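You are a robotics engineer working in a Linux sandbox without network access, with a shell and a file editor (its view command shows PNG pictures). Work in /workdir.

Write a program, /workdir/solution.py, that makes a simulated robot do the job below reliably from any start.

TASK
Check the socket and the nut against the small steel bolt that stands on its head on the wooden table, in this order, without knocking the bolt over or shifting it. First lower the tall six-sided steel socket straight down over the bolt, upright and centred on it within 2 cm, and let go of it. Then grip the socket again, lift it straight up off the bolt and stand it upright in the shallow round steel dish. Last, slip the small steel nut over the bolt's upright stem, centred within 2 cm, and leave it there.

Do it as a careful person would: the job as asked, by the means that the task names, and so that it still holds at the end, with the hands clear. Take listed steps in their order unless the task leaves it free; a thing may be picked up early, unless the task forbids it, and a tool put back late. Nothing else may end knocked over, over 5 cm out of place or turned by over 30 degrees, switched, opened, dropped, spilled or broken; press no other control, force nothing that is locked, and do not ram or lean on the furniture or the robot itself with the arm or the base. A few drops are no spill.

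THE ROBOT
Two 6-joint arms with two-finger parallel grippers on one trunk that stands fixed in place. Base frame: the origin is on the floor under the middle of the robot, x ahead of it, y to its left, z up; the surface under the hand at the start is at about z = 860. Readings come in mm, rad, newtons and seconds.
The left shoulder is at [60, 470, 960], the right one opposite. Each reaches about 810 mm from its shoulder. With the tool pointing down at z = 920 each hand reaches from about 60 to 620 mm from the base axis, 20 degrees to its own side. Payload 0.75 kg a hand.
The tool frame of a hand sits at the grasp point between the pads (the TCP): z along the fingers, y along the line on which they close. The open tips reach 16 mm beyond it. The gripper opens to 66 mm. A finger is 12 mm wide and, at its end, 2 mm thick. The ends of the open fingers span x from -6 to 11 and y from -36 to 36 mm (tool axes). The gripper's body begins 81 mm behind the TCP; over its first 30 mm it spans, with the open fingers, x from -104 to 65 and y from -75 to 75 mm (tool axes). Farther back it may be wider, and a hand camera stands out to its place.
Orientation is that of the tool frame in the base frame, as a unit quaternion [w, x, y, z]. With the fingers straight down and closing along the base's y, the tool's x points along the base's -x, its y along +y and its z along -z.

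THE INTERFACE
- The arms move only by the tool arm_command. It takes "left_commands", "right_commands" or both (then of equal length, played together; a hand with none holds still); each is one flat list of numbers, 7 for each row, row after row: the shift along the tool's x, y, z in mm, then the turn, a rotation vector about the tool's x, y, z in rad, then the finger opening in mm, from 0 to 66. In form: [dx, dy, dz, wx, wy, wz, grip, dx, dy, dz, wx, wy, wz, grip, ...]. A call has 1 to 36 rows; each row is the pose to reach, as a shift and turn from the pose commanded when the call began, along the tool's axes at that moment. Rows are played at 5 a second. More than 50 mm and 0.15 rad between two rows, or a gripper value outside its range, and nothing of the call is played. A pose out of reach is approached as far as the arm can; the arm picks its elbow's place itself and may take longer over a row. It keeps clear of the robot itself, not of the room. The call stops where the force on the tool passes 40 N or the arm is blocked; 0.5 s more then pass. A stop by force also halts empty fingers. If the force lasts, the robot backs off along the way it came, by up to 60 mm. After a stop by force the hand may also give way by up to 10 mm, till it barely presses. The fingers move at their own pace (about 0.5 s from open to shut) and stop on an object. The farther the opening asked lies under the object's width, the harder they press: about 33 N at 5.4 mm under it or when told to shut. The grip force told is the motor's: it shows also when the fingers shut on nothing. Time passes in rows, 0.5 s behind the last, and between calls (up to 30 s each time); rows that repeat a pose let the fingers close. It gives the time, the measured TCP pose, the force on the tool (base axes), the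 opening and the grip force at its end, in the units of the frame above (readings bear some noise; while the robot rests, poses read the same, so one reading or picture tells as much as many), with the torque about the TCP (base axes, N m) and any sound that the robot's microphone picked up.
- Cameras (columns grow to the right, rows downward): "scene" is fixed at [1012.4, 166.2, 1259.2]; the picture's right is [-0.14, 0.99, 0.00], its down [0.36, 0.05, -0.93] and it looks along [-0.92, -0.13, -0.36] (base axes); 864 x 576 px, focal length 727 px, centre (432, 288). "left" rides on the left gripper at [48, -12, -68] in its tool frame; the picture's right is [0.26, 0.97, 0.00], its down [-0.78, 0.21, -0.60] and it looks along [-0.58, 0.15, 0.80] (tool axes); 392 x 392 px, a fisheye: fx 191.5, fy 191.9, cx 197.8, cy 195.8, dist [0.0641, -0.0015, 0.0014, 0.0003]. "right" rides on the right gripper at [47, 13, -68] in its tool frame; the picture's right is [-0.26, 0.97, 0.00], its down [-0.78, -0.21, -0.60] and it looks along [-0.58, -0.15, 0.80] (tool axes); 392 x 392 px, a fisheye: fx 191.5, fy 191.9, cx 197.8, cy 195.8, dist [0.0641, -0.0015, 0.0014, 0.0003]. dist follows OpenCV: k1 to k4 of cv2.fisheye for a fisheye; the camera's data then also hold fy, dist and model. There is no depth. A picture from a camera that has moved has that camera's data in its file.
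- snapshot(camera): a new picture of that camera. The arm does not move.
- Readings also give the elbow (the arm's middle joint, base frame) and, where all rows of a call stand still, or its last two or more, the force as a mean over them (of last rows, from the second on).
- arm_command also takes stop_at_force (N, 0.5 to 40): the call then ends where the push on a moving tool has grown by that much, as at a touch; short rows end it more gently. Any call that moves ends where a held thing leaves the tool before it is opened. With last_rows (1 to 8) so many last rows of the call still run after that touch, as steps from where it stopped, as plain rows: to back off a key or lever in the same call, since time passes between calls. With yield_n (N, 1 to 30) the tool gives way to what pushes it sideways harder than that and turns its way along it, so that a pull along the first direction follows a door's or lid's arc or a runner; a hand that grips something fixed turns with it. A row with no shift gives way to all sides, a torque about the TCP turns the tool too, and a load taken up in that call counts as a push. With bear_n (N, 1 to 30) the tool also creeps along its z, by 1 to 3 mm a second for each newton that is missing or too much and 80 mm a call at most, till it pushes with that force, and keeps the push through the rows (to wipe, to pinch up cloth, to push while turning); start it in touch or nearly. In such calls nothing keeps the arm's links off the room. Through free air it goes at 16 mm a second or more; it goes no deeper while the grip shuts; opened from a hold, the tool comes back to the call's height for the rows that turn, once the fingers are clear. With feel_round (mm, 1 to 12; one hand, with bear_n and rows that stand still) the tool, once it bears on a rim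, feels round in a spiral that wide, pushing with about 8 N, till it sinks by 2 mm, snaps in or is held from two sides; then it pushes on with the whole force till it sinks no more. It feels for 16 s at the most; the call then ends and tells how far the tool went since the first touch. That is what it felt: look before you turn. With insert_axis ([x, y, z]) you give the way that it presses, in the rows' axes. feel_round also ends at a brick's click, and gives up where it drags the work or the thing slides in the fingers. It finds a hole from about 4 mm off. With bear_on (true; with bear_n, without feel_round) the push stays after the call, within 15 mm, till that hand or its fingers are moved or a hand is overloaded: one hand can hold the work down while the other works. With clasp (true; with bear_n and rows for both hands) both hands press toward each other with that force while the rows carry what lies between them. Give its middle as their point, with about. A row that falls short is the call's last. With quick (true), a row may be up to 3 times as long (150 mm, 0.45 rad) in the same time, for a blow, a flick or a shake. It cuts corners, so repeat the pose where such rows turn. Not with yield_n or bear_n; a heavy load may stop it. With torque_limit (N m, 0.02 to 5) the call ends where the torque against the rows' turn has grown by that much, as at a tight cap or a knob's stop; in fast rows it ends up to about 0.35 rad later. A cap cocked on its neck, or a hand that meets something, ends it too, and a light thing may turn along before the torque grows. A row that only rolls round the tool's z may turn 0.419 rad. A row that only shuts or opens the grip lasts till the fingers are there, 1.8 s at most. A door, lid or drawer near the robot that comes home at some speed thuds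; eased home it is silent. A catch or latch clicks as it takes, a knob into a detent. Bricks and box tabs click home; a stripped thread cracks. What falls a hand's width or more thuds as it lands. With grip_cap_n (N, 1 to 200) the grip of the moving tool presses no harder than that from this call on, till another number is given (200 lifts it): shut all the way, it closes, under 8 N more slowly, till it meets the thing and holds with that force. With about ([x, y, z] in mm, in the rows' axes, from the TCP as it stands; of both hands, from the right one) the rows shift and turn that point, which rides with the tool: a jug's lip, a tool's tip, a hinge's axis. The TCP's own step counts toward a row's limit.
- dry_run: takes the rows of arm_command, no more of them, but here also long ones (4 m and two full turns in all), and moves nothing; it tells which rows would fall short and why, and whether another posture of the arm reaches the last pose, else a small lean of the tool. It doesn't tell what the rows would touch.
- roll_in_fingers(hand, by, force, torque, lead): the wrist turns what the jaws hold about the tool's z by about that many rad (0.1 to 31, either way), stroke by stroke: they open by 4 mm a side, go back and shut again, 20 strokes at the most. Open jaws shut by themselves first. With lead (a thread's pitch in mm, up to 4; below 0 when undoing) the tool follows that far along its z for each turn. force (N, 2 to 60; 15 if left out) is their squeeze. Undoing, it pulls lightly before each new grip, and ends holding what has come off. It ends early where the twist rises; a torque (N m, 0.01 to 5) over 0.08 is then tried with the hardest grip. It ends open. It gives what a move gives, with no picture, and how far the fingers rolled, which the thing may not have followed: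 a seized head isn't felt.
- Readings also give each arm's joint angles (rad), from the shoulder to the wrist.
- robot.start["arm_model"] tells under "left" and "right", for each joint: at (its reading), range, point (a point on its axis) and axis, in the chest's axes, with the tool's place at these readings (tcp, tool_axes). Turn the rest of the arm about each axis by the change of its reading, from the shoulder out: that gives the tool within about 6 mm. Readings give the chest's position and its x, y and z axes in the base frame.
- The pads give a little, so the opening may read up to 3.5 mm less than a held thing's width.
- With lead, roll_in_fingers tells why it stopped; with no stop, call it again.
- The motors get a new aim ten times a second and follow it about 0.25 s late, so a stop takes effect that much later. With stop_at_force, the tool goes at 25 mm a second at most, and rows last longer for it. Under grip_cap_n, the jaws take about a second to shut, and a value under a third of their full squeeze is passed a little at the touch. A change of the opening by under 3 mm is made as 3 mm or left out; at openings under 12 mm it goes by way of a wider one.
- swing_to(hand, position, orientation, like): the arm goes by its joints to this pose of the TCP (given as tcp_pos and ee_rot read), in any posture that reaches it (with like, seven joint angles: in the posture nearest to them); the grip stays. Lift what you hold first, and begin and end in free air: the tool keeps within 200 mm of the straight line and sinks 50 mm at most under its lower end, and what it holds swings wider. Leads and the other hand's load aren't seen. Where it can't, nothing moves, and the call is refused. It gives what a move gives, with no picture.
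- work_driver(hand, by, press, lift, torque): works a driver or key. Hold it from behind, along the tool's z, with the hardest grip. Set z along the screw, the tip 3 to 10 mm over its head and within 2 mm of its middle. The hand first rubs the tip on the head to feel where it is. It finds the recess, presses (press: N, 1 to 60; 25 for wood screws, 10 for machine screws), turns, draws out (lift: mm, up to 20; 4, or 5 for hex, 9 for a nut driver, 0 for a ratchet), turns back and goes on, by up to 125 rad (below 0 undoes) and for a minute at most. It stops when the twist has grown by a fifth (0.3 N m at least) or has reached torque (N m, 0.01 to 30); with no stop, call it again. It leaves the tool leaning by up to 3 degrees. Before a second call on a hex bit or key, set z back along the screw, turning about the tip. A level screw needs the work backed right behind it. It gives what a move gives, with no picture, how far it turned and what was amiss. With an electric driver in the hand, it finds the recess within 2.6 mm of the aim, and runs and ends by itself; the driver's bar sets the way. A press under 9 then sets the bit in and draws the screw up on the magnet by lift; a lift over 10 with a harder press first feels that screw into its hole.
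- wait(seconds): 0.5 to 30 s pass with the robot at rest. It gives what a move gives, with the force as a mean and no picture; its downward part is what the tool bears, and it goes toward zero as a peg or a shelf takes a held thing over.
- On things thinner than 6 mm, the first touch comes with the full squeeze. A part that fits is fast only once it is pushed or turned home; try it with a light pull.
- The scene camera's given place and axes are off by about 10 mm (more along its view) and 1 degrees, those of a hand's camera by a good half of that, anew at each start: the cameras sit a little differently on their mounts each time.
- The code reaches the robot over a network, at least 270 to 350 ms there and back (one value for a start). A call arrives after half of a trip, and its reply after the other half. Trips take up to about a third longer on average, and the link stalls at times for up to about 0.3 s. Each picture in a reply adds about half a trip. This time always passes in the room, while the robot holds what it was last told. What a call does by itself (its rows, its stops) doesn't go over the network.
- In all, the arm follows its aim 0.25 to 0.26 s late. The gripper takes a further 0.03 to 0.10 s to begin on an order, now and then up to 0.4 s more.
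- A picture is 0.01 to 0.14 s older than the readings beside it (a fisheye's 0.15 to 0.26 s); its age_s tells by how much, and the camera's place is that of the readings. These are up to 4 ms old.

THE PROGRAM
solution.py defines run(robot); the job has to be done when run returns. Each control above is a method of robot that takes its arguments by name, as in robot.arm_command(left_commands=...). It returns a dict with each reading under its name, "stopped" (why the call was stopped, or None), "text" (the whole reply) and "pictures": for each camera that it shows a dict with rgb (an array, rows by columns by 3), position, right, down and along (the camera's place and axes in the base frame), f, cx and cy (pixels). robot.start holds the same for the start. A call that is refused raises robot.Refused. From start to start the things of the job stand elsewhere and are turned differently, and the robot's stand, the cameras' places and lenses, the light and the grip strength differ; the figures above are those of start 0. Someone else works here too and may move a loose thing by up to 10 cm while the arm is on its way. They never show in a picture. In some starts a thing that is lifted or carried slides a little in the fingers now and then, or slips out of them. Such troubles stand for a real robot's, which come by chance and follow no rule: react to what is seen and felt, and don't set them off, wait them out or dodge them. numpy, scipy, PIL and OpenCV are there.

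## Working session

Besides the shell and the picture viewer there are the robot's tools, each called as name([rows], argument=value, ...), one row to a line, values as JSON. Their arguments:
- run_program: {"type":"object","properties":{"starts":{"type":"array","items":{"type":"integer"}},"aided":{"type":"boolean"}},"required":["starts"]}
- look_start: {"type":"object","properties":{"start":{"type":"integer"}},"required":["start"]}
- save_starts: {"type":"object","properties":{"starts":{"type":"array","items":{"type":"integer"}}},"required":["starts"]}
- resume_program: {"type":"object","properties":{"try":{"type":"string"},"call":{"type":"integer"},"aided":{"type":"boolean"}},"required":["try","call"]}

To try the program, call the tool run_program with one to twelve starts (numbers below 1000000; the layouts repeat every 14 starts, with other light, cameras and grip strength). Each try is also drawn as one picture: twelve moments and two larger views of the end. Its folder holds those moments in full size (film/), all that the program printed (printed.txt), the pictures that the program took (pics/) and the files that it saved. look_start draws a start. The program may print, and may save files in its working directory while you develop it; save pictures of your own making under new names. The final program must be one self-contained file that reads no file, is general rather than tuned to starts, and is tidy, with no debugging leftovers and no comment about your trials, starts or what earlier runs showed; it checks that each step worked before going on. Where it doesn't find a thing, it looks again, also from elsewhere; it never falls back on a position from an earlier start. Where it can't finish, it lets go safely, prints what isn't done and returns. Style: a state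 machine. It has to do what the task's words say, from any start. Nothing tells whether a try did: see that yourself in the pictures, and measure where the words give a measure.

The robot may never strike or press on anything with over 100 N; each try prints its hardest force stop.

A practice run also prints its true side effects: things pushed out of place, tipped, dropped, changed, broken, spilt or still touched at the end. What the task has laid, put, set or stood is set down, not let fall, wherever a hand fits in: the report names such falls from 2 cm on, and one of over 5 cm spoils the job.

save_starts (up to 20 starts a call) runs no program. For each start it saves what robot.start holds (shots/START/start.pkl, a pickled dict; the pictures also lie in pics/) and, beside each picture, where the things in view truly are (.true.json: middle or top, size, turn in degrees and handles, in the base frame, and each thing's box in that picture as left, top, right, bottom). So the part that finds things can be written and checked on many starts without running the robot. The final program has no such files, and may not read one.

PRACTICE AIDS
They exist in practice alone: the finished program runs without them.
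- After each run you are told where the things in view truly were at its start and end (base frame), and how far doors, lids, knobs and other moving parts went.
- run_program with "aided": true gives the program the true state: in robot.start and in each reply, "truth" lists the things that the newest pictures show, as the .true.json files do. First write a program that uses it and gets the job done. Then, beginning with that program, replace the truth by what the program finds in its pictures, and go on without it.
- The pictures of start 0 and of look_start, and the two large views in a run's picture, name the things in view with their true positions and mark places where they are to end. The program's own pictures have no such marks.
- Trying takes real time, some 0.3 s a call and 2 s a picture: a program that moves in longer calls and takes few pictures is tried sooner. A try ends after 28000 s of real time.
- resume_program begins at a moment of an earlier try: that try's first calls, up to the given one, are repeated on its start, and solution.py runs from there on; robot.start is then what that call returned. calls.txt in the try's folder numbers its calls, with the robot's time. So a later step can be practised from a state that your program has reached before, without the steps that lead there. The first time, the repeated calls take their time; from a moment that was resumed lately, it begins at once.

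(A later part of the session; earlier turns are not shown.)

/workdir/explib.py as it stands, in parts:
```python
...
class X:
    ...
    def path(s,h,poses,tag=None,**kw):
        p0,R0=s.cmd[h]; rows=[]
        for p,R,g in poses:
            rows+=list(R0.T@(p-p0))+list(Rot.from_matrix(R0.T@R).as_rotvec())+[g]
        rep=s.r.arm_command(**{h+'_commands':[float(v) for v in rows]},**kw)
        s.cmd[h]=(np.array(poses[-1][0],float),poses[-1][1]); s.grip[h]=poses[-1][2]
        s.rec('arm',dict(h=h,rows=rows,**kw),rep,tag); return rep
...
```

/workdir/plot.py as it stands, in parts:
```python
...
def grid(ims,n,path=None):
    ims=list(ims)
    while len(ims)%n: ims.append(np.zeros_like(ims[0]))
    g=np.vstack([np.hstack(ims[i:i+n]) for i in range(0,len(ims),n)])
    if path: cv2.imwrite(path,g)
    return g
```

```bash
mkdir -p /workdir/src && cd /workdir && cat > src/a_geom.py <<'E'
import cv2
import numpy as np
from scipy.optimize import least_squares
from scipy.spatial.transform import Rotation

TABLE_Z = 860.0
UP = np.array([0.0, 0.0, 1.0])
JOINTS = [0, 1, 3, 4, 5, 6]          # the six real ones among the seven joint readings


# ---------------------------------------------------------------- geometry

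def turn(vector):
    return Rotation.from_rotvec(vector).as_matrix()


def turn_vector(matrix):
    return Rotation.from_matrix(matrix).as_rotvec()


def unit(v):
    return v / np.linalg.norm(v, axis=-1, keepdims=True)


def wrap(angle, period=2 * np.pi):
    return (angle + period / 2) % period - period / 2


class Pose:
    """A frame: its origin p and the matrix R whose columns are its axes."""

    def __init__(self, p, R):
        self.p, self.R = np.array(p, float), np.array(R, float)

    @staticmethod
    def from_axes(p, axes):
        return Pose(p, Rotation.from_matrix(np.array(axes, float).T).as_matrix())

    def __mul__(self, other):
        return Pose(self.p + self.R @ other.p, self.R @ other.R)

    def __sub__(self, other):
        """Shift and turn, along the outer axes, that take `other` to this pose."""
        return np.r_[self.p - other.p, turn_vector(self.R @ other.R.T)]

    def __add__(self, step):
        step = np.asarray(step, float)
        return Pose(self.p + step[:3], turn(step[3:]) @ self.R if len(step) > 3 else self.R)

    def inverse(self):
        return Pose(-self.R.T @ self.p, self.R.T)

    def outer(self, points):
        return points @ self.R.T + self.p

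    def inner(self, points):
        return (points - self.p) @ self.R


class Kinematics:
    """The chain of one arm, as the robot describes it."""

    def __init__(self, start, hand):
        model = start["arm_model"][hand]
        chest = Pose.from_axes(np.round(start["chest position"]), start["chest axes"])
        self.at = np.array(model["at"])[JOINTS]
        self.limits = np.array(model["range"])[JOINTS]
        self.points = chest.outer(np.array(model["point"])[JOINTS])
        self.axes = unit(np.array(model["axis"])[JOINTS] @ chest.R.T)
        self.tool = chest * Pose.from_axes(model["tcp"], model["tool_axes"])
        self.shoulder = self.points[1]

    def chain(self, q):
        """The tool's pose and the joints' axes and points at the angles q."""
        link, axes, points = Pose(np.zeros(3), np.eye(3)), [], []
        for axis, point, R in zip(self.axes, self.points, turn(self.axes * (q - self.at)[:, None])):
            axes.append(link.R @ axis)
            points.append(link.outer(point))
            link = link * Pose(point - R @ point, R)
        return link * self.tool, np.array(axes), np.array(points)

    def pose(self, q):
        return self.chain(q)[0]

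    def jacobian(self, q, point=np.zeros(3)):
        """How a point of the tool shifts and turns with each joint."""
        tool, axes, points = self.chain(q)
        return np.vstack([np.cross(axes, tool.outer(point) - points).T, axes.T])

    def solve(self, goal, q, forward=None):
        """Joint angles near q that bring the tool to the goal; None where it is out of reach."""
        forward, q = forward or self.pose, np.array(q, float)
        for _ in range(60):
            miss = goal - forward(q)
            if np.abs(miss[:3]).max() < 0.01 and np.abs(miss[3:]).max() < 2e-5:
                return q
            step = np.linalg.lstsq(self.jacobian(q), miss, rcond=None)[0]
            q = np.clip(q + step * min(1.0, 0.3 / np.abs(step).max()), *self.limits.T)
        return None

    def fuse(self, tool, q, turn_noise):
        """The joint angles that agree best with their coarse readings q and the read tool pose."""
        weight = np.r_[[10.0] * 3, [1 / turn_noise] * 3]
        A = np.vstack([self.jacobian(q) * weight[:, None], np.eye(6) / 0.0008])
        return q + np.linalg.lstsq(A, np.r_[(tool - self.pose(q)) * weight, np.zeros(6)], rcond=None)[0]


class Lens:
    """The fisheye of a hand camera."""

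    def __init__(self, picture):
        self.f = np.array([picture["f"], picture["fy"]])
        self.centre = np.array([picture["cx"], picture["cy"]]) - 0.5
        self.k = np.array(picture["dist"])
        rows, columns = np.shape(picture["rgb"])[:2]
        self.pixels = np.dstack(np.meshgrid(np.arange(columns), np.arange(rows))).astype(float)
        self.all_rays = self.rays(self.pixels).astype(np.float32)

    def stretch(self, angle):
        a = angle * angle
        return 1 + a * (self.k[0] + a * (self.k[1] + a * (self.k[2] + a * self.k[3])))

    def project(self, points):
        r = np.hypot(points[..., 0], points[..., 1]) + 1e-9
        angle = np.arctan2(r, points[..., 2])
        return points[..., :2] * (angle * self.stretch(angle) / r)[..., None] * self.f + self.centre

    def rays(self, pixels):
        m = (pixels - self.centre) / self.f
        r = np.linalg.norm(m, axis=-1, keepdims=True) + 1e-9
        angle = r
        for _ in range(10):
            angle = r / self.stretch(angle)
        return np.concatenate([m * np.sin(angle) / r, np.cos(angle)], -1)


def blur(image, sigma):
    return cv2.GaussianBlur(image, (0, 0), sigma)


def sample(image, pixels, how=cv2.INTER_LINEAR):
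    """The image at these places (an array of rows by columns by 2)."""
    return cv2.remap(image, pixels.astype(np.float32), None, how)


def picture_pose(picture):
    return Pose.from_axes(picture["position"], [picture["right"], picture["down"], picture["along"]])
E
cat > src/b_survey.py <<'E'


# ---------------------------------------------------------------- where the hand truly is

class View:
    """A picture of a hand camera, with the camera's pose over the table."""

    def __init__(self, picture, lens, q, gap, pose):
        self.lens, self.q, self.gap, self.pose = lens, q, gap, pose
        self.colour = np.log(np.asarray(picture["rgb"], np.float32) + 8)
        self.grey = np.log(np.asarray(picture["rgb"], np.float32).mean(2) + 8)
        self.free = np.ones(self.grey.shape, np.uint8)      # where the hand does not hide the room
        self.wood = self.free

    def project(self, points):
        return self.lens.project(self.pose.inner(points))

    def cast(self, rays, z=TABLE_Z):
        """Where rays of the camera meet the level z."""
        rays = rays @ self.pose.R.T
        return self.pose.p + rays * ((z - self.pose.p[2]) / np.minimum(rays[..., 2:], -1e-3))

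    def height(self):
        return self.pose.p[2] - TABLE_Z

    def find_wood(self):
        """Marks the pixels that show the bare table: those of its prevailing colour."""
        colour = blur(self.colour, 1.0)
        traits = [colour.mean(2), colour[..., 0] - colour[..., 2],
                  colour[..., 1] - (colour[..., 0] + colour[..., 2]) / 2]
        slope = self.lens.all_rays @ self.pose.R[2]
        usable = (self.free > 0) & (slope < -0.3) & (self.lens.all_rays[..., 2] > 0.5)
        warm = usable & (traits[1] > 0.15) & (traits[0] > np.log(45))
        if warm.sum() < 500:
            self.wood = np.zeros_like(self.free)
            return
        light, warmth, green = [t - np.median(t[warm]) for t in traits]
        wood = usable & (abs(warmth) < 0.18) & (abs(green) < 0.06) & (light > -0.6) & (light < 0.5)
        wood = cv2.morphologyEx(wood.astype(np.uint8), cv2.MORPH_CLOSE, np.ones((5, 5), np.uint8))
        self.wood = cv2.erode(wood, np.ones((7, 7), np.uint8))


def grain(image, mask, sigma):
    """The fine pattern of an image inside a mask, without its shading and with even contrast."""
    def mean(values, s):
        return blur(values * mask, s) / (blur(mask, s) + 1e-3)
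    mask = mask.astype(np.float32)
    image = image - (image * mask).sum() / (mask.sum() + 1e-6)
    pattern = mean(image, sigma) - mean(image, 3 * sigma)
    return pattern / np.sqrt(mean(pattern * pattern, 6 * sigma) + 1e-5) * mask


class Tie:
    """Spots of the table's grain that two views share."""

    PATCH = 20

    def __init__(self, a, b, sigma):
        self.a, self.b = a, b = (a, b) if a.height() > b.height() else (b, a)
        where = b.project(a.cast(a.lens.all_rays))
        mask = a.wood & sample(b.wood, where, cv2.INTER_NEAREST)
        first = grain(a.grey, mask, sigma)
        second = grain(sample(b.grey, where, cv2.INTER_CUBIC), mask, sigma)
        mask = cv2.erode(mask, np.ones((5, 5), np.uint8)).astype(np.float32)
        n = self.PATCH
        rows, columns = mask.shape[0] // n, mask.shape[1] // n

        def total(values):
            return (values * mask)[:rows * n, :columns * n].reshape(rows, n, columns, n).sum((1, 3)).ravel()
        g, h = np.gradient(first)[::-1], np.gradient(second)[::-1]
        area = total(1.0)
        likeness = total(first * second) / np.sqrt(total(first ** 2) * total(second ** 2) + 1e-6)
        H = np.array([[total(g[i] * h[j] + g[j] * h[i]) / 2 for j in (0, 1)] for i in (0, 1)]).transpose(2, 0, 1)
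        pull = np.array([total((g[i] + h[i]) / 2 * (first - second)) for i in (0, 1)]).T
        noise = total((first - second) ** 2) / (area + 1) + 0.02
        middle = np.array([total(a.lens.pixels[..., i]) for i in (0, 1)]).T / (area[:, None] + 1e-6)
        self.overlap = int((area > n * n / 2).sum())
        keep = (area > n * n / 2) & (likeness > 0.4)
        strength, directions = np.linalg.eigh(H[keep])
        strength = np.maximum(strength, 1e-3)
        shift = np.clip(np.einsum("nij,ni->nj", directions, pull[keep]) / strength, -3 * sigma, 3 * sigma)
        spread = np.sqrt(noise[keep, None] * 10 * sigma ** 2 / strength + 0.05 ** 2)
        middle = middle[keep]
        self.ray_a = a.lens.rays(middle)
        self.ray_b = unit(b.pose.inner(a.cast(a.lens.rays(middle + np.einsum("nij,nj->ni", directions, shift)))))
        per_ray = np.stack([a.lens.project(self.ray_a + 1e-4 * e) - a.lens.project(self.ray_a - 1e-4 * e)
                            for e in np.eye(3)], -1) / 2e-4
        self.weight = (directions / spread[:, None, :]).transpose(0, 2, 1) @ per_ray

    def equations(self):
        """The spots' misfits, weighted against outliers, and their change with both poses."""
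        spots = self.b.cast(self.ray_b)
        from_a, from_b = spots - self.a.pose.p, spots - self.b.pose.p
        G = self.weight @ self.a.pose.R.T / np.linalg.norm(from_a, axis=1)[:, None, None]
        misfit = np.einsum("nij,nj->ni", G, from_a)
        onto = G.copy()
        onto[:, :, 2] -= np.einsum("nij,nj->ni", G, from_b) / from_b[:, 2:]
        J = np.concatenate([-G, np.cross(G, from_a[:, None]), onto, -np.cross(onto, from_b[:, None])], -1)
        size = (misfit ** 2).sum(1)
        trust = 1 / np.sqrt(1 + size / max(4.0, 2 * np.median(size)))
        return (misfit * trust[:, None]).ravel(), (J * trust[:, None, None]).reshape(-1, 12)


class Survey:
    """Locates one hand's camera over the table from the wood's grain, picture by picture,
    and learns from that how the arm's true pose differs from its readings."""

    # joint offsets (6), give of the joints under their load (3), shift and turn of the camera's mount (6)
    SPREAD = np.r_[[0.025] * 6, [0.02] * 3, [5.0] * 3, [0.008] * 3]
    SCATTER = np.r_[[0.7] * 3, [0.004] * 3]

    def __init__(self, kinematics, picture):
        self.kin, self.lens = kinematics, Lens(picture)
        self.given_mount = kinematics.tool.inverse() * picture_pose(picture)
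        self.errors, self.expected = np.zeros(len(self.SPREAD)), np.zeros(len(self.SPREAD))
        self.spread = self.SPREAD.copy()
        self.views, self.ties = [], []

    def mount(self):
        return self.given_mount + self.errors[9:]

    def loads(self, q):
        """How far the hand stands out from each bending joint: a measure of that joint's load."""
        tool, axes, points = self.kin.chain(q)
        loads = np.zeros((6, 3))
        for column, (joint, lever) in enumerate(((1, 500.0), (2, 400.0), (4, 100.0))):
            loads[joint, column] = np.cross(tool.outer(-80 * UP) - points[joint], -UP) @ axes[joint] / lever
        return loads

    def true_angles(self, q):
        return q + self.errors[:6] + self.loads(q) @ self.errors[6:9]

    def modelled(self, q):
        return self.kin.pose(self.true_angles(q)) * self.mount()

    def camera(self, q):
        """The camera's pose at the joint readings q: the model, put right by the latest view."""
        if not self.views:
            return self.modelled(q)
        latest = self.views[-1]
        return self.modelled(q) + (latest.pose - self.modelled(latest.q))

    def tool(self, q):
        return self.camera(q) * self.mount().inverse()

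    def adjust(self, ties, rounds):
        """Least squares over all camera poses and the arm's errors."""
        n = 6 * len(self.views)
        slots = {id(view): np.arange(6) + 6 * i for i, view in enumerate(self.views)}
        own = np.arange(len(self.errors)) + n
        for _ in range(rounds):
            H, g = np.zeros((own[-1] + 1,) * 2), np.zeros(own[-1] + 1)

            def add(misfit, J, slot):
                H[np.ix_(slot, slot)] += J.T @ J
                g[slot] += J.T @ misfit
            add((self.errors - self.expected) / self.spread, np.diag(1 / self.spread), own)
            for view in self.views:
                q = self.true_angles(view.q)
                tool, J = self.kin.pose(q), self.kin.jacobian(q, self.mount().p)
                J = np.hstack([np.eye(6), -J, -J @ self.loads(view.q), -np.kron(np.eye(2), tool.R)])
                add((view.pose - tool * self.mount()) / self.SCATTER, J / self.SCATTER[:, None],
                    np.r_[slots[id(view)], own])
            for tie in ties:
                add(*tie.equations(), np.r_[slots[id(tie.a)], slots[id(tie.b)]])
            step = -np.linalg.solve(H, g)
            self.errors += step[n:]
            for view in self.views:
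                view.pose = view.pose + step[slots[id(view)]]

    def slide_into_place(self, view, other):
        """Shifts a new view to where its grain matches that of an earlier one; gives the match's strength."""
        cell = max(view.height(), other.height()) / 150
        middle = sum(v.cast(unit(np.array([0.0, -0.45, 1.0]))) for v in (view, other)) / 2
        steps = (np.arange(256) - 128) * cell
        plane = middle + np.dstack(np.meshgrid(steps, steps) + (np.zeros((256, 256)),))

        def spectra(v):
            where = v.project(plane)
            mask = sample(v.wood, where, cv2.INTER_NEAREST).astype(np.float32)
            pattern = grain(sample(v.grey, where), mask, 1.2)
            whitened = np.gradient(pattern, axis=0)
            return np.fft.rfft2(pattern), np.fft.rfft2(whitened / (whitened.std() + 1e-6) * pattern.std()), np.fft.rfft2(mask)
        fixed, start, reach, best = spectra(other), view.pose, min(int(20 / cell), 40), (0.0, view.pose)
        for lift in np.array([0, -0.02, 0.02, -0.04, 0.04]) * view.height():
            view.pose = start + UP * lift
            plain, fine, area = [np.roll(np.fft.irfft2(f * m.conj()), (reach, reach), (0, 1))[:2 * reach + 1, :2 * reach + 1]
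                                 for f, m in zip(fixed, spectra(view))]
            score = (plain + fine) / 2 / (area + 1000)
            row, column = np.unravel_index(score.argmax(), score.shape)
            if score.max() > best[0]:
                best = score.max(), view.pose + [(column - reach) * cell, (row - reach) * cell, 0]
        view.pose = best[1]
        return best[0]

    def add(self, picture, q, gap):
        """Takes in a picture made at rest and locates it. Its `located` tells whether that worked."""
        q = self.kin.fuse(picture_pose(picture) * self.given_mount.inverse(), q, 1e-4)
        view = View(picture, self.lens, q, gap, self.camera(q))
        view.find_wood()

        def distance(other):
            return np.linalg.norm(other.pose.p - view.pose.p) / min(other.height(), view.height())
        others = sorted(self.views, key=distance)
        partners = []
        for other in others:
            if len(partners) < 4 and all(np.linalg.norm(other.pose.p - p.pose.p) > 0.25 * p.height() for p in partners):
                partners.append(other)
        self.views.append(view)
        if not partners:
            return view
        view.strength = self.slide_into_place(view, partners[0])
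        for sigma, count in ((2.0, 1), (1.5, 2), (1.1, 4), (1.1, 4)):
            ties = [Tie(view, other, sigma) for other in partners[:count]]
            view.ties = ties
            ties = [tie for tie in ties if len(tie.ray_a) >= 8]
            self.adjust(self.ties + ties, 2)
        self.ties += ties
        return view
E
cat > dev.py <<'E'
import pickle,glob,time,sys,os
import numpy as np,cv2
from plot import grid,panel
for f in sorted(glob.glob('/workdir/src/[a-c]_*.py')): exec(compile(open(f).read(),f,'exec'))
def load(d):
    log=pickle.load(open(d+'/log.pkl','rb')); last=log[0]['rep']; out=[]
    for i,L in enumerate(log):
        r=L['rep']
        if 'left_tcp_pos' in r: last=r
        for c,p in r['pictures'].items():
            if c!='scene': out.append(dict(i=i,h=c,pic=p,q=np.array(last[c+'_joint angles'])[JOINTS],gap=last[c+'_finger_gap'],tag=L['tag'],truth={t['name']:t for t in r.get('truth',[])},read=last))
    return log[0]['rep'],out
np.set_printoptions(precision=2,suppress=True,linewidth=170)
E
cat > t_vo.py <<'E'
from dev import *
d,h=sys.argv[1:3]
st,P=load(d); K=Kinematics(st,h); S=Survey(K,st['pictures'][h])
for p in P:
    if p['h']!=h: continue
    t=time.time(); n=len(S.views); pred=S.camera(K.fuse(picture_pose(p['pic'])*S.given_mount.inverse(),p['q'],1e-4))
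    v=S.add(p['pic'],p['q'],p['gap']); v.tag=p['tag']; v.truth=p['truth']; v.i=p['i']
    if n: print(p['i'],v.pose.p.round(),'str %.2f'%v.strength,'vs pred',(v.pose-pred)*[1,1,1,1e3,1e3,1e3],[(len(t.ray_a),t.overlap,round(float(np.sqrt(np.mean(t.equations()[0]**2))),2)) for t in v.ties if len(t.ray_a)],'%.1fs'%(time.time()-t))
print('errors',S.errors[:9]*1e3,S.errors[9:12],S.errors[12:]*1e3)
R=np.array([(v.pose-S.modelled(v.q))*[1,1,1,1e3,1e3,1e3] for v in S.views]); print('resid std',R.std(0))
if len(sys.argv)>3: print(R)
pickle.dump(S,open('/tmp/S_%s_%s.pkl'%(os.path.basename(d),h),'wb'))
E
python3 t_vo.py runs/006_start0 left 1
```

```text
4 [ 262.  243. 1116.] str 0.46 vs pred [  9.98  -4.95  -4.04  34.12 -77.45 -16.79] [(75, 75, 0.5)] 0.2s
8 [ 253.  232. 1043.] str 0.59 vs pred [ 7.14 -4.87 -5.44 -1.14  3.14 12.77] [(94, 97, 0.53), (70, 70, 0.48)] 0.3s
12 [ 273.  260. 1020.] str 0.59 vs pred [ 0.61 -0.58  1.45 -1.98 -0.46  0.09] [(84, 85, 0.58), (63, 67, 0.53), (61, 61, 0.6)] 0.4s
16 [ 269.  241. 1020.] str 0.65 vs pred [ 1.14 -0.01 -0.01 -0.12  1.7  -3.08] [(111, 112, 0.59), (103, 105, 0.59), (85, 88, 0.48), (56, 56, 0.5)] 0.4s
21 [ 308.   35. 1108.] str 0.49 vs pred [ -6.12   4.29   7.99  -6.94  -5.99 -19.83] [(35, 35, 0.73), (19, 21, 0.67), (31, 36, 0.65)] 0.4s
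25 [ 288.   26. 1027.] str 0.53 vs pred [-0.02  1.62  1.1  -2.06  2.12 -1.65] [(84, 86, 0.57), (28, 28, 0.7), (6, 9, 0.68), (17, 19, 0.67)] 0.5s
29 [ 319.   58. 1010.] str 0.61 vs pred [-0.98 -0.21  0.36  2.23  0.71  3.1 ] [(82, 82, 0.62), (70, 70, 0.53), (24, 24, 0.64), (5, 5, 0.61)] 0.5s
33 [ 308.   36. 1015.] str 0.65 vs pred [ 0.51 -0.43 -0.3   0.04  0.31 -2.12] [(94, 94, 0.59), (105, 106, 0.58), (79, 80, 0.55), (26, 26, 0.58)] 0.5s
38 [ 419.  110. 1109.] str 0.51 vs pred [-2.76 -0.7   1.68 -0.86  0.03  1.75] [(49, 52, 0.54), (22, 23, 0.71), (20, 21, 0.61), (50, 52, 0.61)] 0.5s
42 [ 406.   95. 1026.] str 0.55 vs pred [ 0.72  0.66  0.6  -2.33  0.03 -1.2 ] [(66, 70, 0.62), (47, 48, 0.63), (24, 27, 0.61), (35, 37, 0.63)] 0.5s
46 [ 428.  138. 1009.] str 0.48 vs pred [-0.52 -0.27 -0.06  0.71  0.31  3.58] [(55, 76, 0.72), (54, 62, 0.6), (46, 51, 0.6), (51, 58, 0.62)] 0.5s
50 [ 422.  114. 1015.] str 0.50 vs pred [ 0.27  0.12 -0.37 -0.01  1.21 -0.26] [(72, 87, 0.68), (78, 103, 0.7), (70, 73, 0.67), (54, 56, 0.64)] 0.5s
55 [ 220.  -41. 1094.] str 0.54 vs pred [ 0.24  1.11 -2.27 -1.29  1.69 -0.8 ] [(52, 52, 0.5), (50, 50, 0.61), (12, 12, 0.71), (34, 34, 0.54)] 0.6s
59 [ 193.  -53. 1009.] str 0.54 vs pred [-0.01  0.28  0.55  0.79  0.56 -0.85] [(66, 68, 0.56), (68, 69, 0.59), (57, 59, 0.63), (54, 55, 0.6)] 0.5s
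63 [241. -23. 994.] str 0.53 vs pred [-0.21  0.46  0.11 -0.11 -1.    3.14] [(63, 64, 0.62), (43, 43, 0.62), (48, 50, 0.64), (30, 31, 0.62)] 0.6s
67 [ 220.  -41. 1001.] str 0.58 vs pred [ 0.09 -0.01 -0.22  0.34  1.06 -0.9 ] [(77, 79, 0.62), (72, 73, 0.58), (65, 66, 0.59), (54, 54, 0.64)] 0.6s
errors [  0.    11.9  -11.62 -61.47 -25.06 -15.55  -3.01  10.93   7.11] [-5.69 -8.39  1.81] [-6.3  -9.45  2.79]
resid std [0.4  0.4  0.67 0.91 1.02 0.92]
[[ 0.13  0.73 -0.39 -0.57  0.46 -0.21]
 [-0.15 -0.84 -0.18  1.28 -0.3   0.9 ]
 [ 0.45 -0.21  0.23 -1.09 -1.21 -0.3 ]
 [-0.09 -0.73  0.17  1.15 -1.2   1.31]
 [ 0.36 -0.31 -0.11  1.3   0.65  0.51]
 [-0.39  0.13 -0.84  0.82  0.95  0.  ]
 [ 0.32  0.22 -0.11 -0.69 -0.09 -1.  ]
 [-0.14  0.1  -0.3   0.67  0.01  0.71]
 [ 0.24  0.17 -0.46  0.91  0.66  0.59]
 [-0.83 -0.11  0.59  0.59 -1.23 -0.97]
 [-0.26  0.17  1.47 -0.98 -1.94 -2.14]
 [-0.67 -0.41  1.15  0.5  -2.33  0.28]
 [-0.26 -0.16  0.79  0.23 -0.93  0.04]
 [-0.09  0.5  -1.1  -1.43  0.71 -0.54]
 [ 0.41  0.21 -0.48 -0.95  0.88 -1.66]
 [ 0.34  0.35 -0.39 -0.78 -0.23  1.02]
 [ 0.61  0.19 -0.6  -0.53  0.88  0.21]]
```

```bash
cd /workdir && for a in "006_start0 right" "006_start2 left" "006_start2 right" "006_start7 left" "006_start7 right"; do set -- $a; echo == $a; python3 t_vo.py runs/$1 $2 | cut -c1-150 | sed 's/\[(.*)\]//' | awk 'NR<4 || /errors|resid/ || 1' | awk '{ if ($0 ~ /errors|resid/) print; else printf "%s ", substr($0, index($0,"str")+4,4)}'; done; python3 t_vo.py runs/003_start0 left 1 | cut -c1-110; cat exp2.py
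```

```text
== 006_start0 right
0.39 0.46 0.47 0.49 0.47 0.45 0.48 0.53 errors [  0.    80.53 -43.28  25.38 -23.42  25.75 -41.77 -23.42  31.8 ] [-3.32 -4.78  5.95] [ 0.12 -5.79  3.12]
resid std [0.65 0.7  1.05 3.73 1.86 0.69]
== 006_start2 left
0.60 0.48 0.62 0.65 0.56 0.57 0.54 0.61 0.53 0.47 0.41 0.42 0.45 0.48 0.49 0.50 errors [ -0.    22.66  -6.09  19.    44.95   2.68  -6.36 -10.66   8.46] [ 10.41   1.58 -10.01] [-2.27 -9.68 -0.77]
resid std [0.87 0.49 0.48 0.62 1.69 0.99]
== 006_start2 right
0.48 0.54 0.58 0.57 0.44 0.58 0.58 0.59 errors [  0.    13.8   -9.44   2.15  11.91 -22.61  -8.27   5.03  12.57] [ 5.11  0.04 -1.67] [ 3.31 -4.81 -2.17]
resid std [0.2  0.52 0.12 1.11 0.76 0.46]
== 006_start7 left
0.58 0.56 0.55 0.59 0.46 0.46 0.48 0.49 0.29 0.29 0.25 0.26 0.40 0.41 0.47 0.48 errors [-0.    7.77 -7.42 19.94 -0.07 28.12 -8.9  12.55 10.18] [ 7.86 -2.9  -6.22] [-2.31 -6.13 -2.75]
resid std [0.63 0.49 0.51 2.87 2.29 1.36]
== 006_start7 right
0.54 0.53 0.59 0.59 0.51 0.51 0.59 0.59 errors [ -0.    77.83 -24.72  19.52 -10.11  40.73 -33.07 -20.59  27.66] [ 2.2   4.3  -5.58] [ 5.4  -3.42  3.7 ]
resid std [0.71 0.35 0.92 0.76 1.79 0.86]
8 [ 304.   39. 1056.] str 0.45 vs pred [  6.45 -11.23   0.15   6.96 -59.18  -3.19] [(18, 18, 0.62)] 0.2s
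13 [ 301.   39. 1024.] str 0.64 vs pred [-2.87  1.31 -4.03 13.72 -9.54 -9.44] [(101, 101, 0.56), (18, 18, 0.53
18 [299.  40. 994.] str 0.63 vs pred [-1.04  0.84 -0.47  0.19 -3.99 -4.2 ] [(104, 104, 0.57), (19, 19, 0.5)] 0
23 [297.  42. 969.] str 0.64 vs pred [-2.29  2.31 -0.74 -0.09 -0.69 -1.32] [(107, 108, 0.57), (76, 77, 0.52), 
30 [294.  47. 965.] str 0.61 vs pred [-3.37  3.35 -1.51  0.44  0.23 -1.7 ] [(122, 122, 0.61), (87, 87, 0.58), 
37 [292.  52. 962.] str 0.60 vs pred [-4.    3.49 -1.51  0.69  0.44 -1.38] [(123, 123, 0.64), (84, 84, 0.55), 
44 [286.  58. 960.] str 0.72 vs pred [-6.1   5.63 -2.49  0.79 -0.13 -1.72] [(125, 127, 0.6), (104, 105, 0.62),
51 [280.  61. 958.] str 0.64 vs pred [-4.53  4.62 -1.7   0.5   0.55 -0.94] [(124, 124, 0.62), (84, 85, 0.55), 
58 [273.  64. 956.] str 0.61 vs pred [-5.    5.31 -2.16  0.35 -0.1  -1.63] [(125, 125, 0.65), (84, 85, 0.56), 
65 [262.  71. 953.] str 0.63 vs pred [-8.18  8.8  -2.98  0.89  0.94 -2.66] [(129, 129, 0.61), (103, 104, 0.59)
72 [253.  81. 949.] str 0.65 vs pred [-9.01  9.65 -3.43  0.58  0.41 -3.21] [(125, 127, 0.61), (103, 104, 0.57)
79 [244.  94. 945.] str 0.62 vs pred [-10.64  11.34  -3.84   0.77   0.82  -3.79] [(127, 127, 0.59), (104, 105,
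86 [231. 110. 941.] str 0.63 vs pred [-14.95  17.43  -5.58   0.32   0.95  -5.33] [(126, 126, 0.57), (104, 105,
93 [214. 131. 935.] str 0.62 vs pred [-18.84  23.86  -7.81   1.6    1.32  -5.6 ] [(123, 123, 0.63), (105, 106,
100 [197. 154. 928.] str 0.64 vs pred [-17.25  22.56  -6.23   0.76   0.75  -5.45] [(125, 125, 0.56), (88, 89, 
107 [162. 203. 914.] str 0.61 vs pred [-32.35  45.94  -9.75   1.27   0.29  -9.84] [(121, 124, 0.61), (101, 102
114 [117. 282. 896.] str 0.59 vs pred [-43.6   75.55 -13.87   1.13   0.51 -10.2 ] [(122, 122, 0.63), (97, 98, 
121 [ 97. 340. 883.] str 0.25 vs pred [-17.7   55.3   -9.52  -0.16   0.48  -7.12] [(126, 126, 0.63), (93, 94, 
128 [117. 395. 860.] str 0.59 vs pred [ 19.1   55.51 -24.6    8.08  25.48 153.46] [(120, 120, 138.16), (81, 96
def run(robot):
    x=X(robot); h='left'
    def w(t,tag=None):
        rep=robot.wait(seconds=t); x.rec('wait',{},rep,tag)
    try:
        T={t['name']:t for t in robot.start['truth']['things']} if isinstance(robot.start['truth'],dict) else {t['name']:t for t in robot.start['truth']}
        b=np.array(T['bolt']['centre'])
        az=azim(h,b); R=tool_R(az,np.radians(30))
        x.move(h,[b[0],b[1],1020],R); 
        for k in range(6):
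            w(0.5); print('settle',x.last['time_s'],*x.err(h))
        x.snap(h,'v')
        for z in (990,960,935):
            x.move(h,[b[0],b[1],z],R); print('z',z,*x.err(h))
            for k in range(3):
                w(1); print('   settle',x.last['time_s'],*x.err(h))
            x.snap(h,'v')
        d=np.array([np.cos(az),np.sin(az),0]); l=np.array([-d[1],d[0],0]); u=np.array([0,0,1.])
        B=np.array([d,l,u])
        for name,v in (('lat',l),('rad',d),('up',u)):
            for sg,n in((1,6),(-1,12),(1,6)):
                for k in range(n):
                    m0=x.meas(h)[0]
                    x.move(h,x.cmd[h][0]+sg*v*1.0); m1=x.meas(h)[0]; w(1.0); m2=x.meas(h)[0]
                    print(name,sg,np.round(B@(m1-m0),1),np.round(B@(m2-m0),1),'err',np.round(B@x.err(h)[0],1),x.err(h)[1])
                    if k%3==2: x.snap(h,'s')
    finally: x.save()/workdir/src/b_survey.py:97: RuntimeWarning: invalid value encountered in divide
  onto[:, :, 2] -= np.einsum("nij,nj->ni", G, from_b) / from_b[:, 2:]
numpy/linalg/_linalg.py:2431: RuntimeWarning: invalid value encountered in det
  r = _umath_linalg.det(a, signature=signature)
Traceback (most recent call last):
  File "/workdir/t_vo.py", line 8, in <module>
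    if n: print(p['i'],v.pose.p.round(),'str %.2f'%v.strength,'vs pred',(v.pose-pred)*[1,1,1,1e3,1e3,1e3],[(len(t.ray_a),t.overlap,round(float(np.sqrt(np.mean(t.equations()[0]**2))),2)) for t in v.ties if len(t.ray_a)],'%.1fs'%(time.time()-t))
                                                                         ~~~~~~^~~~~
  File "/workdir/src/a_geom.py", line 44, in __sub__
    return np.r_[self.p - other.p, turn_vector(self.R @ other.R.T)]
                                   ~~~~~~~~~~~^^^^^^^^^^^^^^^^^^^^
  File "/workdir/src/a_geom.py", line 18, in turn_vector
    return Rotation.from_matrix(matrix).as_rotvec()
           ~~~~~~~~~~~~~~~~~~~~^^^^^^^^
  File "scipy/spatial/transform/_rotation.pyx", line 1159, in scipy.spatial.transform._rotation.Rotation.from_matrix
numpy.linalg.LinAlgError: SVD did not converge
```

```bash
cd /workdir && python3 - <<'E'
s=open('src/b_survey.py').read()
s=s.replace("""        misfit = np.einsum("nij,nj->ni", G, from_a)
""","""        misfit = np.einsum("nij,nj->ni", G, from_a)
        G = G - misfit[:, :, None] * (from_a / (from_a ** 2).sum(1, keepdims=True))[:, None]
""")
open('src/b_survey.py','w').write(s)
E
for a in "006_start0 left" "006_start0 right" "006_start2 left" "006_start2 right" "006_start7 left" "006_start7 right"; do set -- $a; echo == $a; python3 t_vo.py runs/$1 $2 | tail -2; done; python3 t_vo.py runs/003_start0 left 1 | cut -c1-90
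```

```text
== 006_start0 left
errors [  0.     6.08  -9.89 -62.58 -23.66 -14.93   1.61   8.78   0.16] [-6.08 -8.35  1.6 ] [-5.56 -7.34  2.73]
resid std [0.23 0.19 0.67 0.5  0.98 0.8 ]
== 006_start0 right
errors [  0.     3.2  -18.33  24.33 -16.7   17.74  -4.92   0.13   0.2 ] [-0.33 -4.89  2.96] [-2.42 -5.94  2.41]
resid std [0.19 0.2  0.19 0.9  1.02 0.58]
== 006_start2 left
errors [-0.    5.11 -6.13 19.03 49.75  1.62  2.95 -6.47 -1.12] [10.97  1.2  -9.68] [-1.94 -7.05 -0.63]
resid std [0.3  0.42 0.38 0.57 1.03 0.9 ]
== 006_start2 right
errors [ -0.    -0.59  -3.26  -0.14  13.22 -18.45   0.11   6.21  -0.31] [ 4.98 -0.17 -2.63] [ 2.24 -3.39 -1.72]
resid std [0.14 0.26 0.22 0.51 0.4  0.6 ]
== 006_start7 left
errors [-0.   -2.86 -7.66 20.36  6.3  27.13  1.64  4.38 -0.59] [ 7.58 -3.5  -5.89] [-2.45 -2.35 -2.57]
resid std [0.23 0.28 0.38 2.75 1.44 1.21]
== 006_start7 right
errors [-0.    9.4  -5.83 20.4   3.54 27.78 -6.05  1.44 -0.7 ] [ 6.29  3.83 -5.39] [ 2.71 -3.89  2.56]
resid std [0.16 0.13 0.09 0.99 0.48 0.69]
8 [ 304.   38. 1057.] str 0.45 vs pred [  6.99 -11.41   0.83   6.16 -59.43  -2.67] [(18, 1
13 [ 304.   37. 1027.] str 0.65 vs pred [ -0.25  -0.28  -1.78  11.   -11.01  -7.66] [(101,
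18 [304.  37. 997.] str 0.66 vs pred [ 0.42 -0.42 -0.08  0.93 -4.44 -3.51] [(104, 104, 0.5
23 [304.  36. 973.] str 0.66 vs pred [ 0.3  -0.21 -0.06 -0.26 -0.94 -0.46] [(107, 108, 0.5
30 [306.  37. 970.] str 0.61 vs pred [ 0.39 -0.21  0.01 -0.29 -0.26 -0.39] [(121, 121, 0.6
37 [308.  39. 969.] str 0.60 vs pred [-0.05 -0.11 -0.02  0.1  -0.19 -0.3 ] [(123, 123, 0.6
44 [308.  39. 969.] str 0.72 vs pred [ 0.16 -0.2  -0.04 -0.08 -1.03 -0.15] [(125, 127, 0.6
51 [306.  37. 969.] str 0.64 vs pred [-0.    0.03  0.1  -0.02  0.13  0.01] [(124, 124, 0.6
58 [303.  35. 969.] str 0.62 vs pred [ 0.08 -0.02 -0.08  0.21 -0.21 -0.38] [(125, 125, 0.6
65 [300.  33. 969.] str 0.62 vs pred [-0.19  0.25  0.16  0.31  0.67 -0.33] [(129, 129, 0.6
72 [300.  33. 968.] str 0.64 vs pred [-0.14 -0.06 -0.05  0.12  0.15  0.06] [(125, 127, 0.6
79 [303.  35. 968.] str 0.61 vs pred [-0.08 -0.34 -0.13  0.22  0.1   0.3 ] [(127, 127, 0.5
86 [304.  34. 969.] str 0.63 vs pred [-0.1  -0.01  0.21 -0.42  0.04 -0.62] [(126, 126, 0.5
93 [306.  32. 971.] str 0.63 vs pred [-0.22  0.41  0.09  0.3   0.06  0.26] [(122, 122, 0.6
100 [306.  32. 970.] str 0.66 vs pred [-0.07 -0.13 -0.14  0.19  0.28  0.32] [(125, 125, 0.
107 [304.  35. 965.] str 0.66 vs pred [ 0.01  0.06 -0.06 -0.27 -0.4  -0.33] [(120, 124, 0.
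114 [302.  38. 961.] str 0.62 vs pred [-0.03  0.16  0.09  0.02 -0.21  0.45] [(122, 122, 0.
121 [301.  40. 958.] str 0.60 vs pred [ 0.16 -0.23 -0.24 -0.1  -0.17 -0.1 ] [(124, 124, 0.
128 [302.  39. 961.] str 0.59 vs pred [-0.03  0.28  0.12 -0.05  0.58  0.02] [(128, 128, 0.
135 [303.  37. 965.] str 0.60 vs pred [-0.03 -0.19  0.01 -0.07  0.21 -0.3 ] [(122, 126, 0.
142 [303.  37. 967.] str 0.61 vs pred [-0.2   0.09 -0.01  0.26 -0.09  0.11] [(126, 126, 0.
149 [303.  36. 969.] str 0.61 vs pred [ 0.19 -0.12  0.08  0.11  0.1   0.35] [(125, 125, 0.
156 [303.  36. 969.] str 0.64 vs pred [-0.    0.13 -0.22 -0.4  -0.05  0.16] [(126, 126, 0.
163 [303.  36. 968.] str 0.62 vs pred [-0.27 -0.17  0.28  0.15  0.07 -0.25] [(126, 126, 0.
170 [303.  36. 967.] str 0.64 vs pred [ 0.15  0.16 -0.35  0.03 -0.04 -0.23] [(119, 127, 0.
177 [304.  35. 966.] str 0.61 vs pred [-0.07 -0.08  0.17 -0.24  0.45  0.43] [(125, 125, 0.
184 [303.  36. 965.] str 0.65 vs pred [-0.07  0.07  0.05  0.53  0.04 -0.17] [(127, 127, 0.
191 [303.  36. 965.] str 0.62 vs pred [-0.07  0.03 -0.17 -0.25 -0.11  0.13] [(127, 127, 0.
errors [  0.    12.02 -12.82 -59.32 -26.92 -11.95   7.46  -1.61  -4.99] [-7.57 -8.36 -0.21
resid std [0.09 0.09 0.1  0.21 0.52 0.22]
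[[ 0.23  0.08  0.06 -0.78  0.96  0.39]
 [-0.06 -0.04 -0.08 -0.33  1.51  0.34]
 [-0.13  0.04 -0.11 -0.04  1.33  0.52]
 [-0.1  -0.02  0.04 -0.2   0.4  -0.01]
 [-0.08 -0.   -0.03 -0.1  -0.14  0.22]
 [ 0.11  0.17 -0.07  0.28 -0.27  0.12]
 [ 0.02 -0.03 -0.09  0.16  0.01 -0.18]
 [-0.03 -0.1  -0.13  0.01 -0.34 -0.18]
 [-0.09 -0.05 -0.04 -0.12 -0.03  0.07]
 [ 0.01  0.08 -0.11  0.01 -0.19  0.03]
 [ 0.08  0.09  0.08 -0.01  0.07 -0.15]
 [ 0.08  0.07  0.03  0.13 -0.1  -0.1 ]
 [ 0.16 -0.08 -0.09  0.32 -0.45  0.21]
 [ 0.06  0.01  0.11  0.01 -0.26 -0.28]
 [-0.01  0.05  0.22 -0.02 -0.26  0.08]
 [ 0.02 -0.16  0.1   0.17 -0.01  0.29]
 [-0.02 -0.    0.03 -0.07 -0.51 -0.15]
 [-0.05  0.16  0.12  0.08 -0.77  0.21]
 [ 0.03 -0.05 -0.13  0.05 -0.87 -0.04]
 [ 0.03  0.18  0.01  0.09 -0.26 -0.09]
 [ 0.02 -0.    0.02  0.06 -0.13 -0.48]
 [-0.17  0.04  0.03  0.28 -0.27 -0.3 ]
 [ 0.02 -0.13  0.1   0.26 -0.14  0.03]
 [ 0.08  0.04 -0.11 -0.12 -0.29  0.29]
 [-0.13 -0.14  0.18 -0.02 -0.29  0.05]
 [ 0.05  0.03 -0.16 -0.04 -0.45 -0.17]
 [-0.01 -0.05  0.02 -0.16 -0.08  0.2 ]
 [-0.03 -0.07  0.06  0.2  -0.06 -0.06]
 [-0.07 -0.1  -0.09 -0.04 -0.24  0.11]]
```

```bash
cd /workdir && cat > t_lens.py <<'E'
from dev import *
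import copy
for f in ['006_start0_left','006_start0_right','006_start2_left','006_start2_right','006_start7_left','006_start7_right']:
    S=pickle.load(open('/tmp/S_%s.pkl'%f,'rb')); L0=copy.copy(S.lens)
    px=[(L0.project(t.ray_a),L0.project(t.ray_b)) for t in S.ties]
    def res(d):
        L=copy.copy(L0); L.f=L0.f*(1+d[0]/100)*[1,1+d[4]/100]; L.centre=L0.centre+d[1:3]; L.k=L0.k+[d[3]/100,0,0,0]
        for t,(a,b) in zip(S.ties,px):
            t.ray_a=L.rays(a); t.ray_b=L.rays(b); t.weight=t.weight-np.einsum('nij,nj->ni',t.weight,t.ray_a)[:,:,None]*t.ray_a[:,None]
        S.adjust(S.ties,3); return np.concatenate([t.equations()[0] for t in S.ties])
    d=np.zeros(5); r0=res(d); J=np.column_stack([(res(d+0.3*e)-res(d-0.3*e))/0.6 for e in np.eye(5)])
    d=-np.linalg.lstsq(J,r0,rcond=None)[0]; r1=res(d)
    print(f,'f%,cx,cy,k1*100,fy%',d,'+-',np.sqrt(np.diag(np.linalg.inv(J.T@J))),'cost',(r0@r0).round(),(r1@r1).round(),len(r0))
    print('   resid',np.array([(v.pose-S.modelled(v.q))*[1,1,1,1e3,1e3,1e3] for v in S.views]).std(0))
E
python3 t_lens.py; python3 t_vo.py runs/006_start7 left 1 | cut -c1-190
```

```text
006_start0_left f%,cx,cy,k1*100,fy% [ 0.29 -0.52  0.09 -0.07  0.01] +- [0.06 0.18 0.17 0.03 0.04] cost 2297.0 2231.0 6272
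   resid [0.23 0.18 0.64 0.49 0.6  0.96]
006_start0_right f%,cx,cy,k1*100,fy% [ 0.75  0.13  0.87 -0.18  0.28] +- [0.21 0.38 0.49 0.11 0.12] cost 1675.0 1655.0 3464
   resid [0.19 0.24 0.26 0.86 0.48 0.65]
006_start2_left f%,cx,cy,k1*100,fy% [-0.02 -0.58  0.22  0.06 -0.21] +- [0.06 0.23 0.19 0.03 0.05] cost 2730.0 2682.0 6850
   resid [0.35 0.45 0.37 0.55 1.07 0.55]
006_start2_right f%,cx,cy,k1*100,fy% [ 0.32 -0.6   0.2  -0.15  0.04] +- [0.13 0.44 0.37 0.07 0.08] cost 918.0 897.0 2418
   resid [0.13 0.26 0.23 0.41 0.46 0.67]
006_start7_left f%,cx,cy,k1*100,fy% [ 0.08 -0.29  0.23 -0.01 -0.07] +- [0.09 0.33 0.27 0.04 0.07] cost 2988.0 2979.0 6510
   resid [0.24 0.27 0.4  2.48 1.68 1.3 ]
006_start7_right f%,cx,cy,k1*100,fy% [ 0.31  0.01  0.49 -0.07  0.  ] +- [0.14 0.36 0.39 0.07 0.09] cost 1262.0 1241.0 3424
   resid [0.12 0.11 0.08 0.92 0.82 0.53]
4 [ 244.  150. 1132.] str 0.58 vs pred [ -5.98   0.91   5.09 -47.81 -18.91  -0.21] [(95, 95, 0.61)] 0.2s
8 [ 220.  140. 1054.] str 0.55 vs pred [-4.33  3.86  0.2  27.16 28.91 16.29] [(95, 95, 0.65)] 0.2s
12 [ 254.  172. 1031.] str 0.56 vs pred [ 0.27  1.39 -0.65  2.4   1.54  8.08] [(84, 85, 0.64), (70, 70, 0.62)] 0.3s
16 [ 241.  153. 1037.] str 0.59 vs pred [-0.59  0.52  0.91  4.3   2.6  -0.41] [(105, 107, 0.62), (110, 110, 0.65), (88, 88, 0.65)] 0.4s
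21 [ 350.   49. 1108.] str 0.47 vs pred [ 0.16 -2.81 -0.37 -7.55  0.45 10.46] [(28, 28, 0.64), (59, 62, 0.67), (73, 76, 0.74)] 0.4s
25 [ 329.   28. 1019.] str 0.46 vs pred [-0.26 -0.08 -0.68  4.83  2.61 -1.62] [(90, 93, 0.66), (27, 28, 0.75), (31, 32, 0.75)] 0.4s
29 [ 370.   75. 1005.] str 0.47 vs pred [-0.43  0.68 -0.81 -0.45  0.55  0.93] [(94, 94, 0.69), (84, 86, 0.68), (25, 26, 0.67), (22, 22, 0.65)] 0.4s
33 [ 351.   50. 1013.] str 0.48 vs pred [-0.04 -0.05  0.85  1.44 -0.14 -0.28] [(113, 114, 0.69), (114, 117, 0.65), (92, 95, 0.7), (24, 25, 0.59)] 0.5s
38 [ 476.  120. 1093.] str 0.30 vs pred [-0.08  0.43  0.05  3.49  2.64  1.76] [(27, 31, 0.66), (4, 4, 0.74), (28, 35, 0.74), (39, 48, 0.71)] 0.5s
42 [ 458.   90. 1001.] str 0.29 vs pred [-0.39  0.27 -0.21 -0.22  1.95 -4.98] [(11, 12, 0.83), (36, 51, 0.73), (15, 21, 0.74), (18, 22, 0.79)] 0.5s
46 [491. 149. 987.] str 0.24 vs pred [-0.57  0.5  -0.73  0.25 -0.19  0.9 ] [(31, 52, 0.72), (41, 51, 0.73), (36, 38, 0.62), (36, 39, 0.69)] 0.5s
50 [476. 121. 997.] str 0.26 vs pred [-0.21  0.06  0.63  0.37  0.1  -0.11] [(61, 81, 0.72), (54, 70, 0.75), (45, 60, 0.69), (23, 26, 0.64)] 0.5s
55 [ 261.   -3. 1106.] str 0.38 vs pred [ 0.16  0.57  0.58 -7.13 -2.14  2.62] [(87, 94, 0.68), (27, 27, 0.72), (55, 59, 0.67), (57, 59, 0.68)] 0.5s
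59 [ 234.  -21. 1017.] str 0.43 vs pred [-0.01 -0.91  0.22  1.29  0.85 -2.18] [(87, 94, 0.67), (100, 105, 0.64), (84, 93, 0.65), (25, 26, 0.52)] 0.5s
63 [ 286.   15. 1002.] str 0.47 vs pred [ 0.19  0.21 -0.89 -2.26  0.22 -1.06] [(73, 78, 0.73), (95, 100, 0.68), (71, 73, 0.7), (75, 79, 0.66)] 0.5s
67 [ 261.   -4. 1011.] str 0.48 vs pred [-0.15 -0.12  0.58  0.92  0.49  0.6 ] [(111, 114, 0.7), (108, 109, 0.67), (88, 91, 0.64), (88, 90, 0.7)] 0.5s
errors [-0.   -2.86 -7.66 20.36  6.3  27.13  1.64  4.38 -0.59] [ 7.58 -3.5  -5.89] [-2.45 -2.35 -2.57]
resid std [0.23 0.28 0.38 2.75 1.44 1.21]
[[ 0.19  0.44  0.28  1.31  1.97 -0.87]
 [ 0.45  0.03  0.01  0.46  0.71  1.37]
 [ 0.21  0.14  0.19  0.21  0.84 -1.1 ]
 [ 0.03  0.25 -0.52 -1.86  0.93 -1.19]
 [ 0.16 -0.08  0.04 -0.21  2.17 -0.83]
 [-0.16  0.2  -0.02 -0.68 -0.83  2.58]
 [-0.23 -0.33  0.27 -0.01 -0.13  0.44]
 [-0.26 -0.05 -0.76 -1.35 -0.55  0.43]
 [-0.37 -0.2  -0.01  0.08 -0.76 -0.01]
 [ 0.1  -0.09  0.09  4.48  1.81  1.74]
 [ 0.1  -0.34  0.3   3.89  4.41 -1.11]
 [-0.33  0.18 -0.79  2.47  1.17 -1.05]
 [-0.33  0.21 -0.2   2.87  1.96 -0.89]
 [ 0.11  0.59  0.39 -4.32 -1.32  2.33]
 [ 0.01 -0.37  0.62 -3.34 -0.44  0.4 ]
 [ 0.22 -0.19 -0.29 -5.01 -0.62 -0.39]
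 [ 0.11 -0.39  0.25 -4.25 -0.22  0.33]]
```

```bash
cd /workdir && sed -i 's/SPREAD = np.r_\[\[0.025\] \* 6, \[0.02\] \* 3/SPREAD = np.r_[[0.025] * 6, [0.006] * 3/; s/SCATTER = np.r_\[\[0.7\] \* 3, \[0.004\] \* 3\]/SCATTER = np.r_[[0.4] * 3, [0.0015] * 3]/' src/b_survey.py
python3 - <<'E'
from dev import *
ims=[]
for d,h,i in (('runs/008_start0','right',3),('runs/006_start2','left',16),('runs/006_start7','left',16),('runs/004_start0','left',-1),('runs/008_start0','right',26),('runs/007_start0','left',-1)):
    st,P=load(d); P=[p for p in P if p['h']==h]; p=[p for p in P if p['i']==i][0] if i>=0 else P[i]
    im=(255*(np.asarray(p['pic']['rgb'])/255.)**0.6).astype(np.uint8)[...,::-1]
    ims.append(cv2.resize(im[90:330,30:370],None,fx=2.3,fy=2.3,interpolation=cv2.INTER_CUBIC)); print(p['gap'])
grid(ims,2,'pics/a.png')
E
```

```text
66.0
66.1
66.0
26.7Traceback (most recent call last):
  File "<stdin>", line 4, in <module>
IndexError: list index out of range
```

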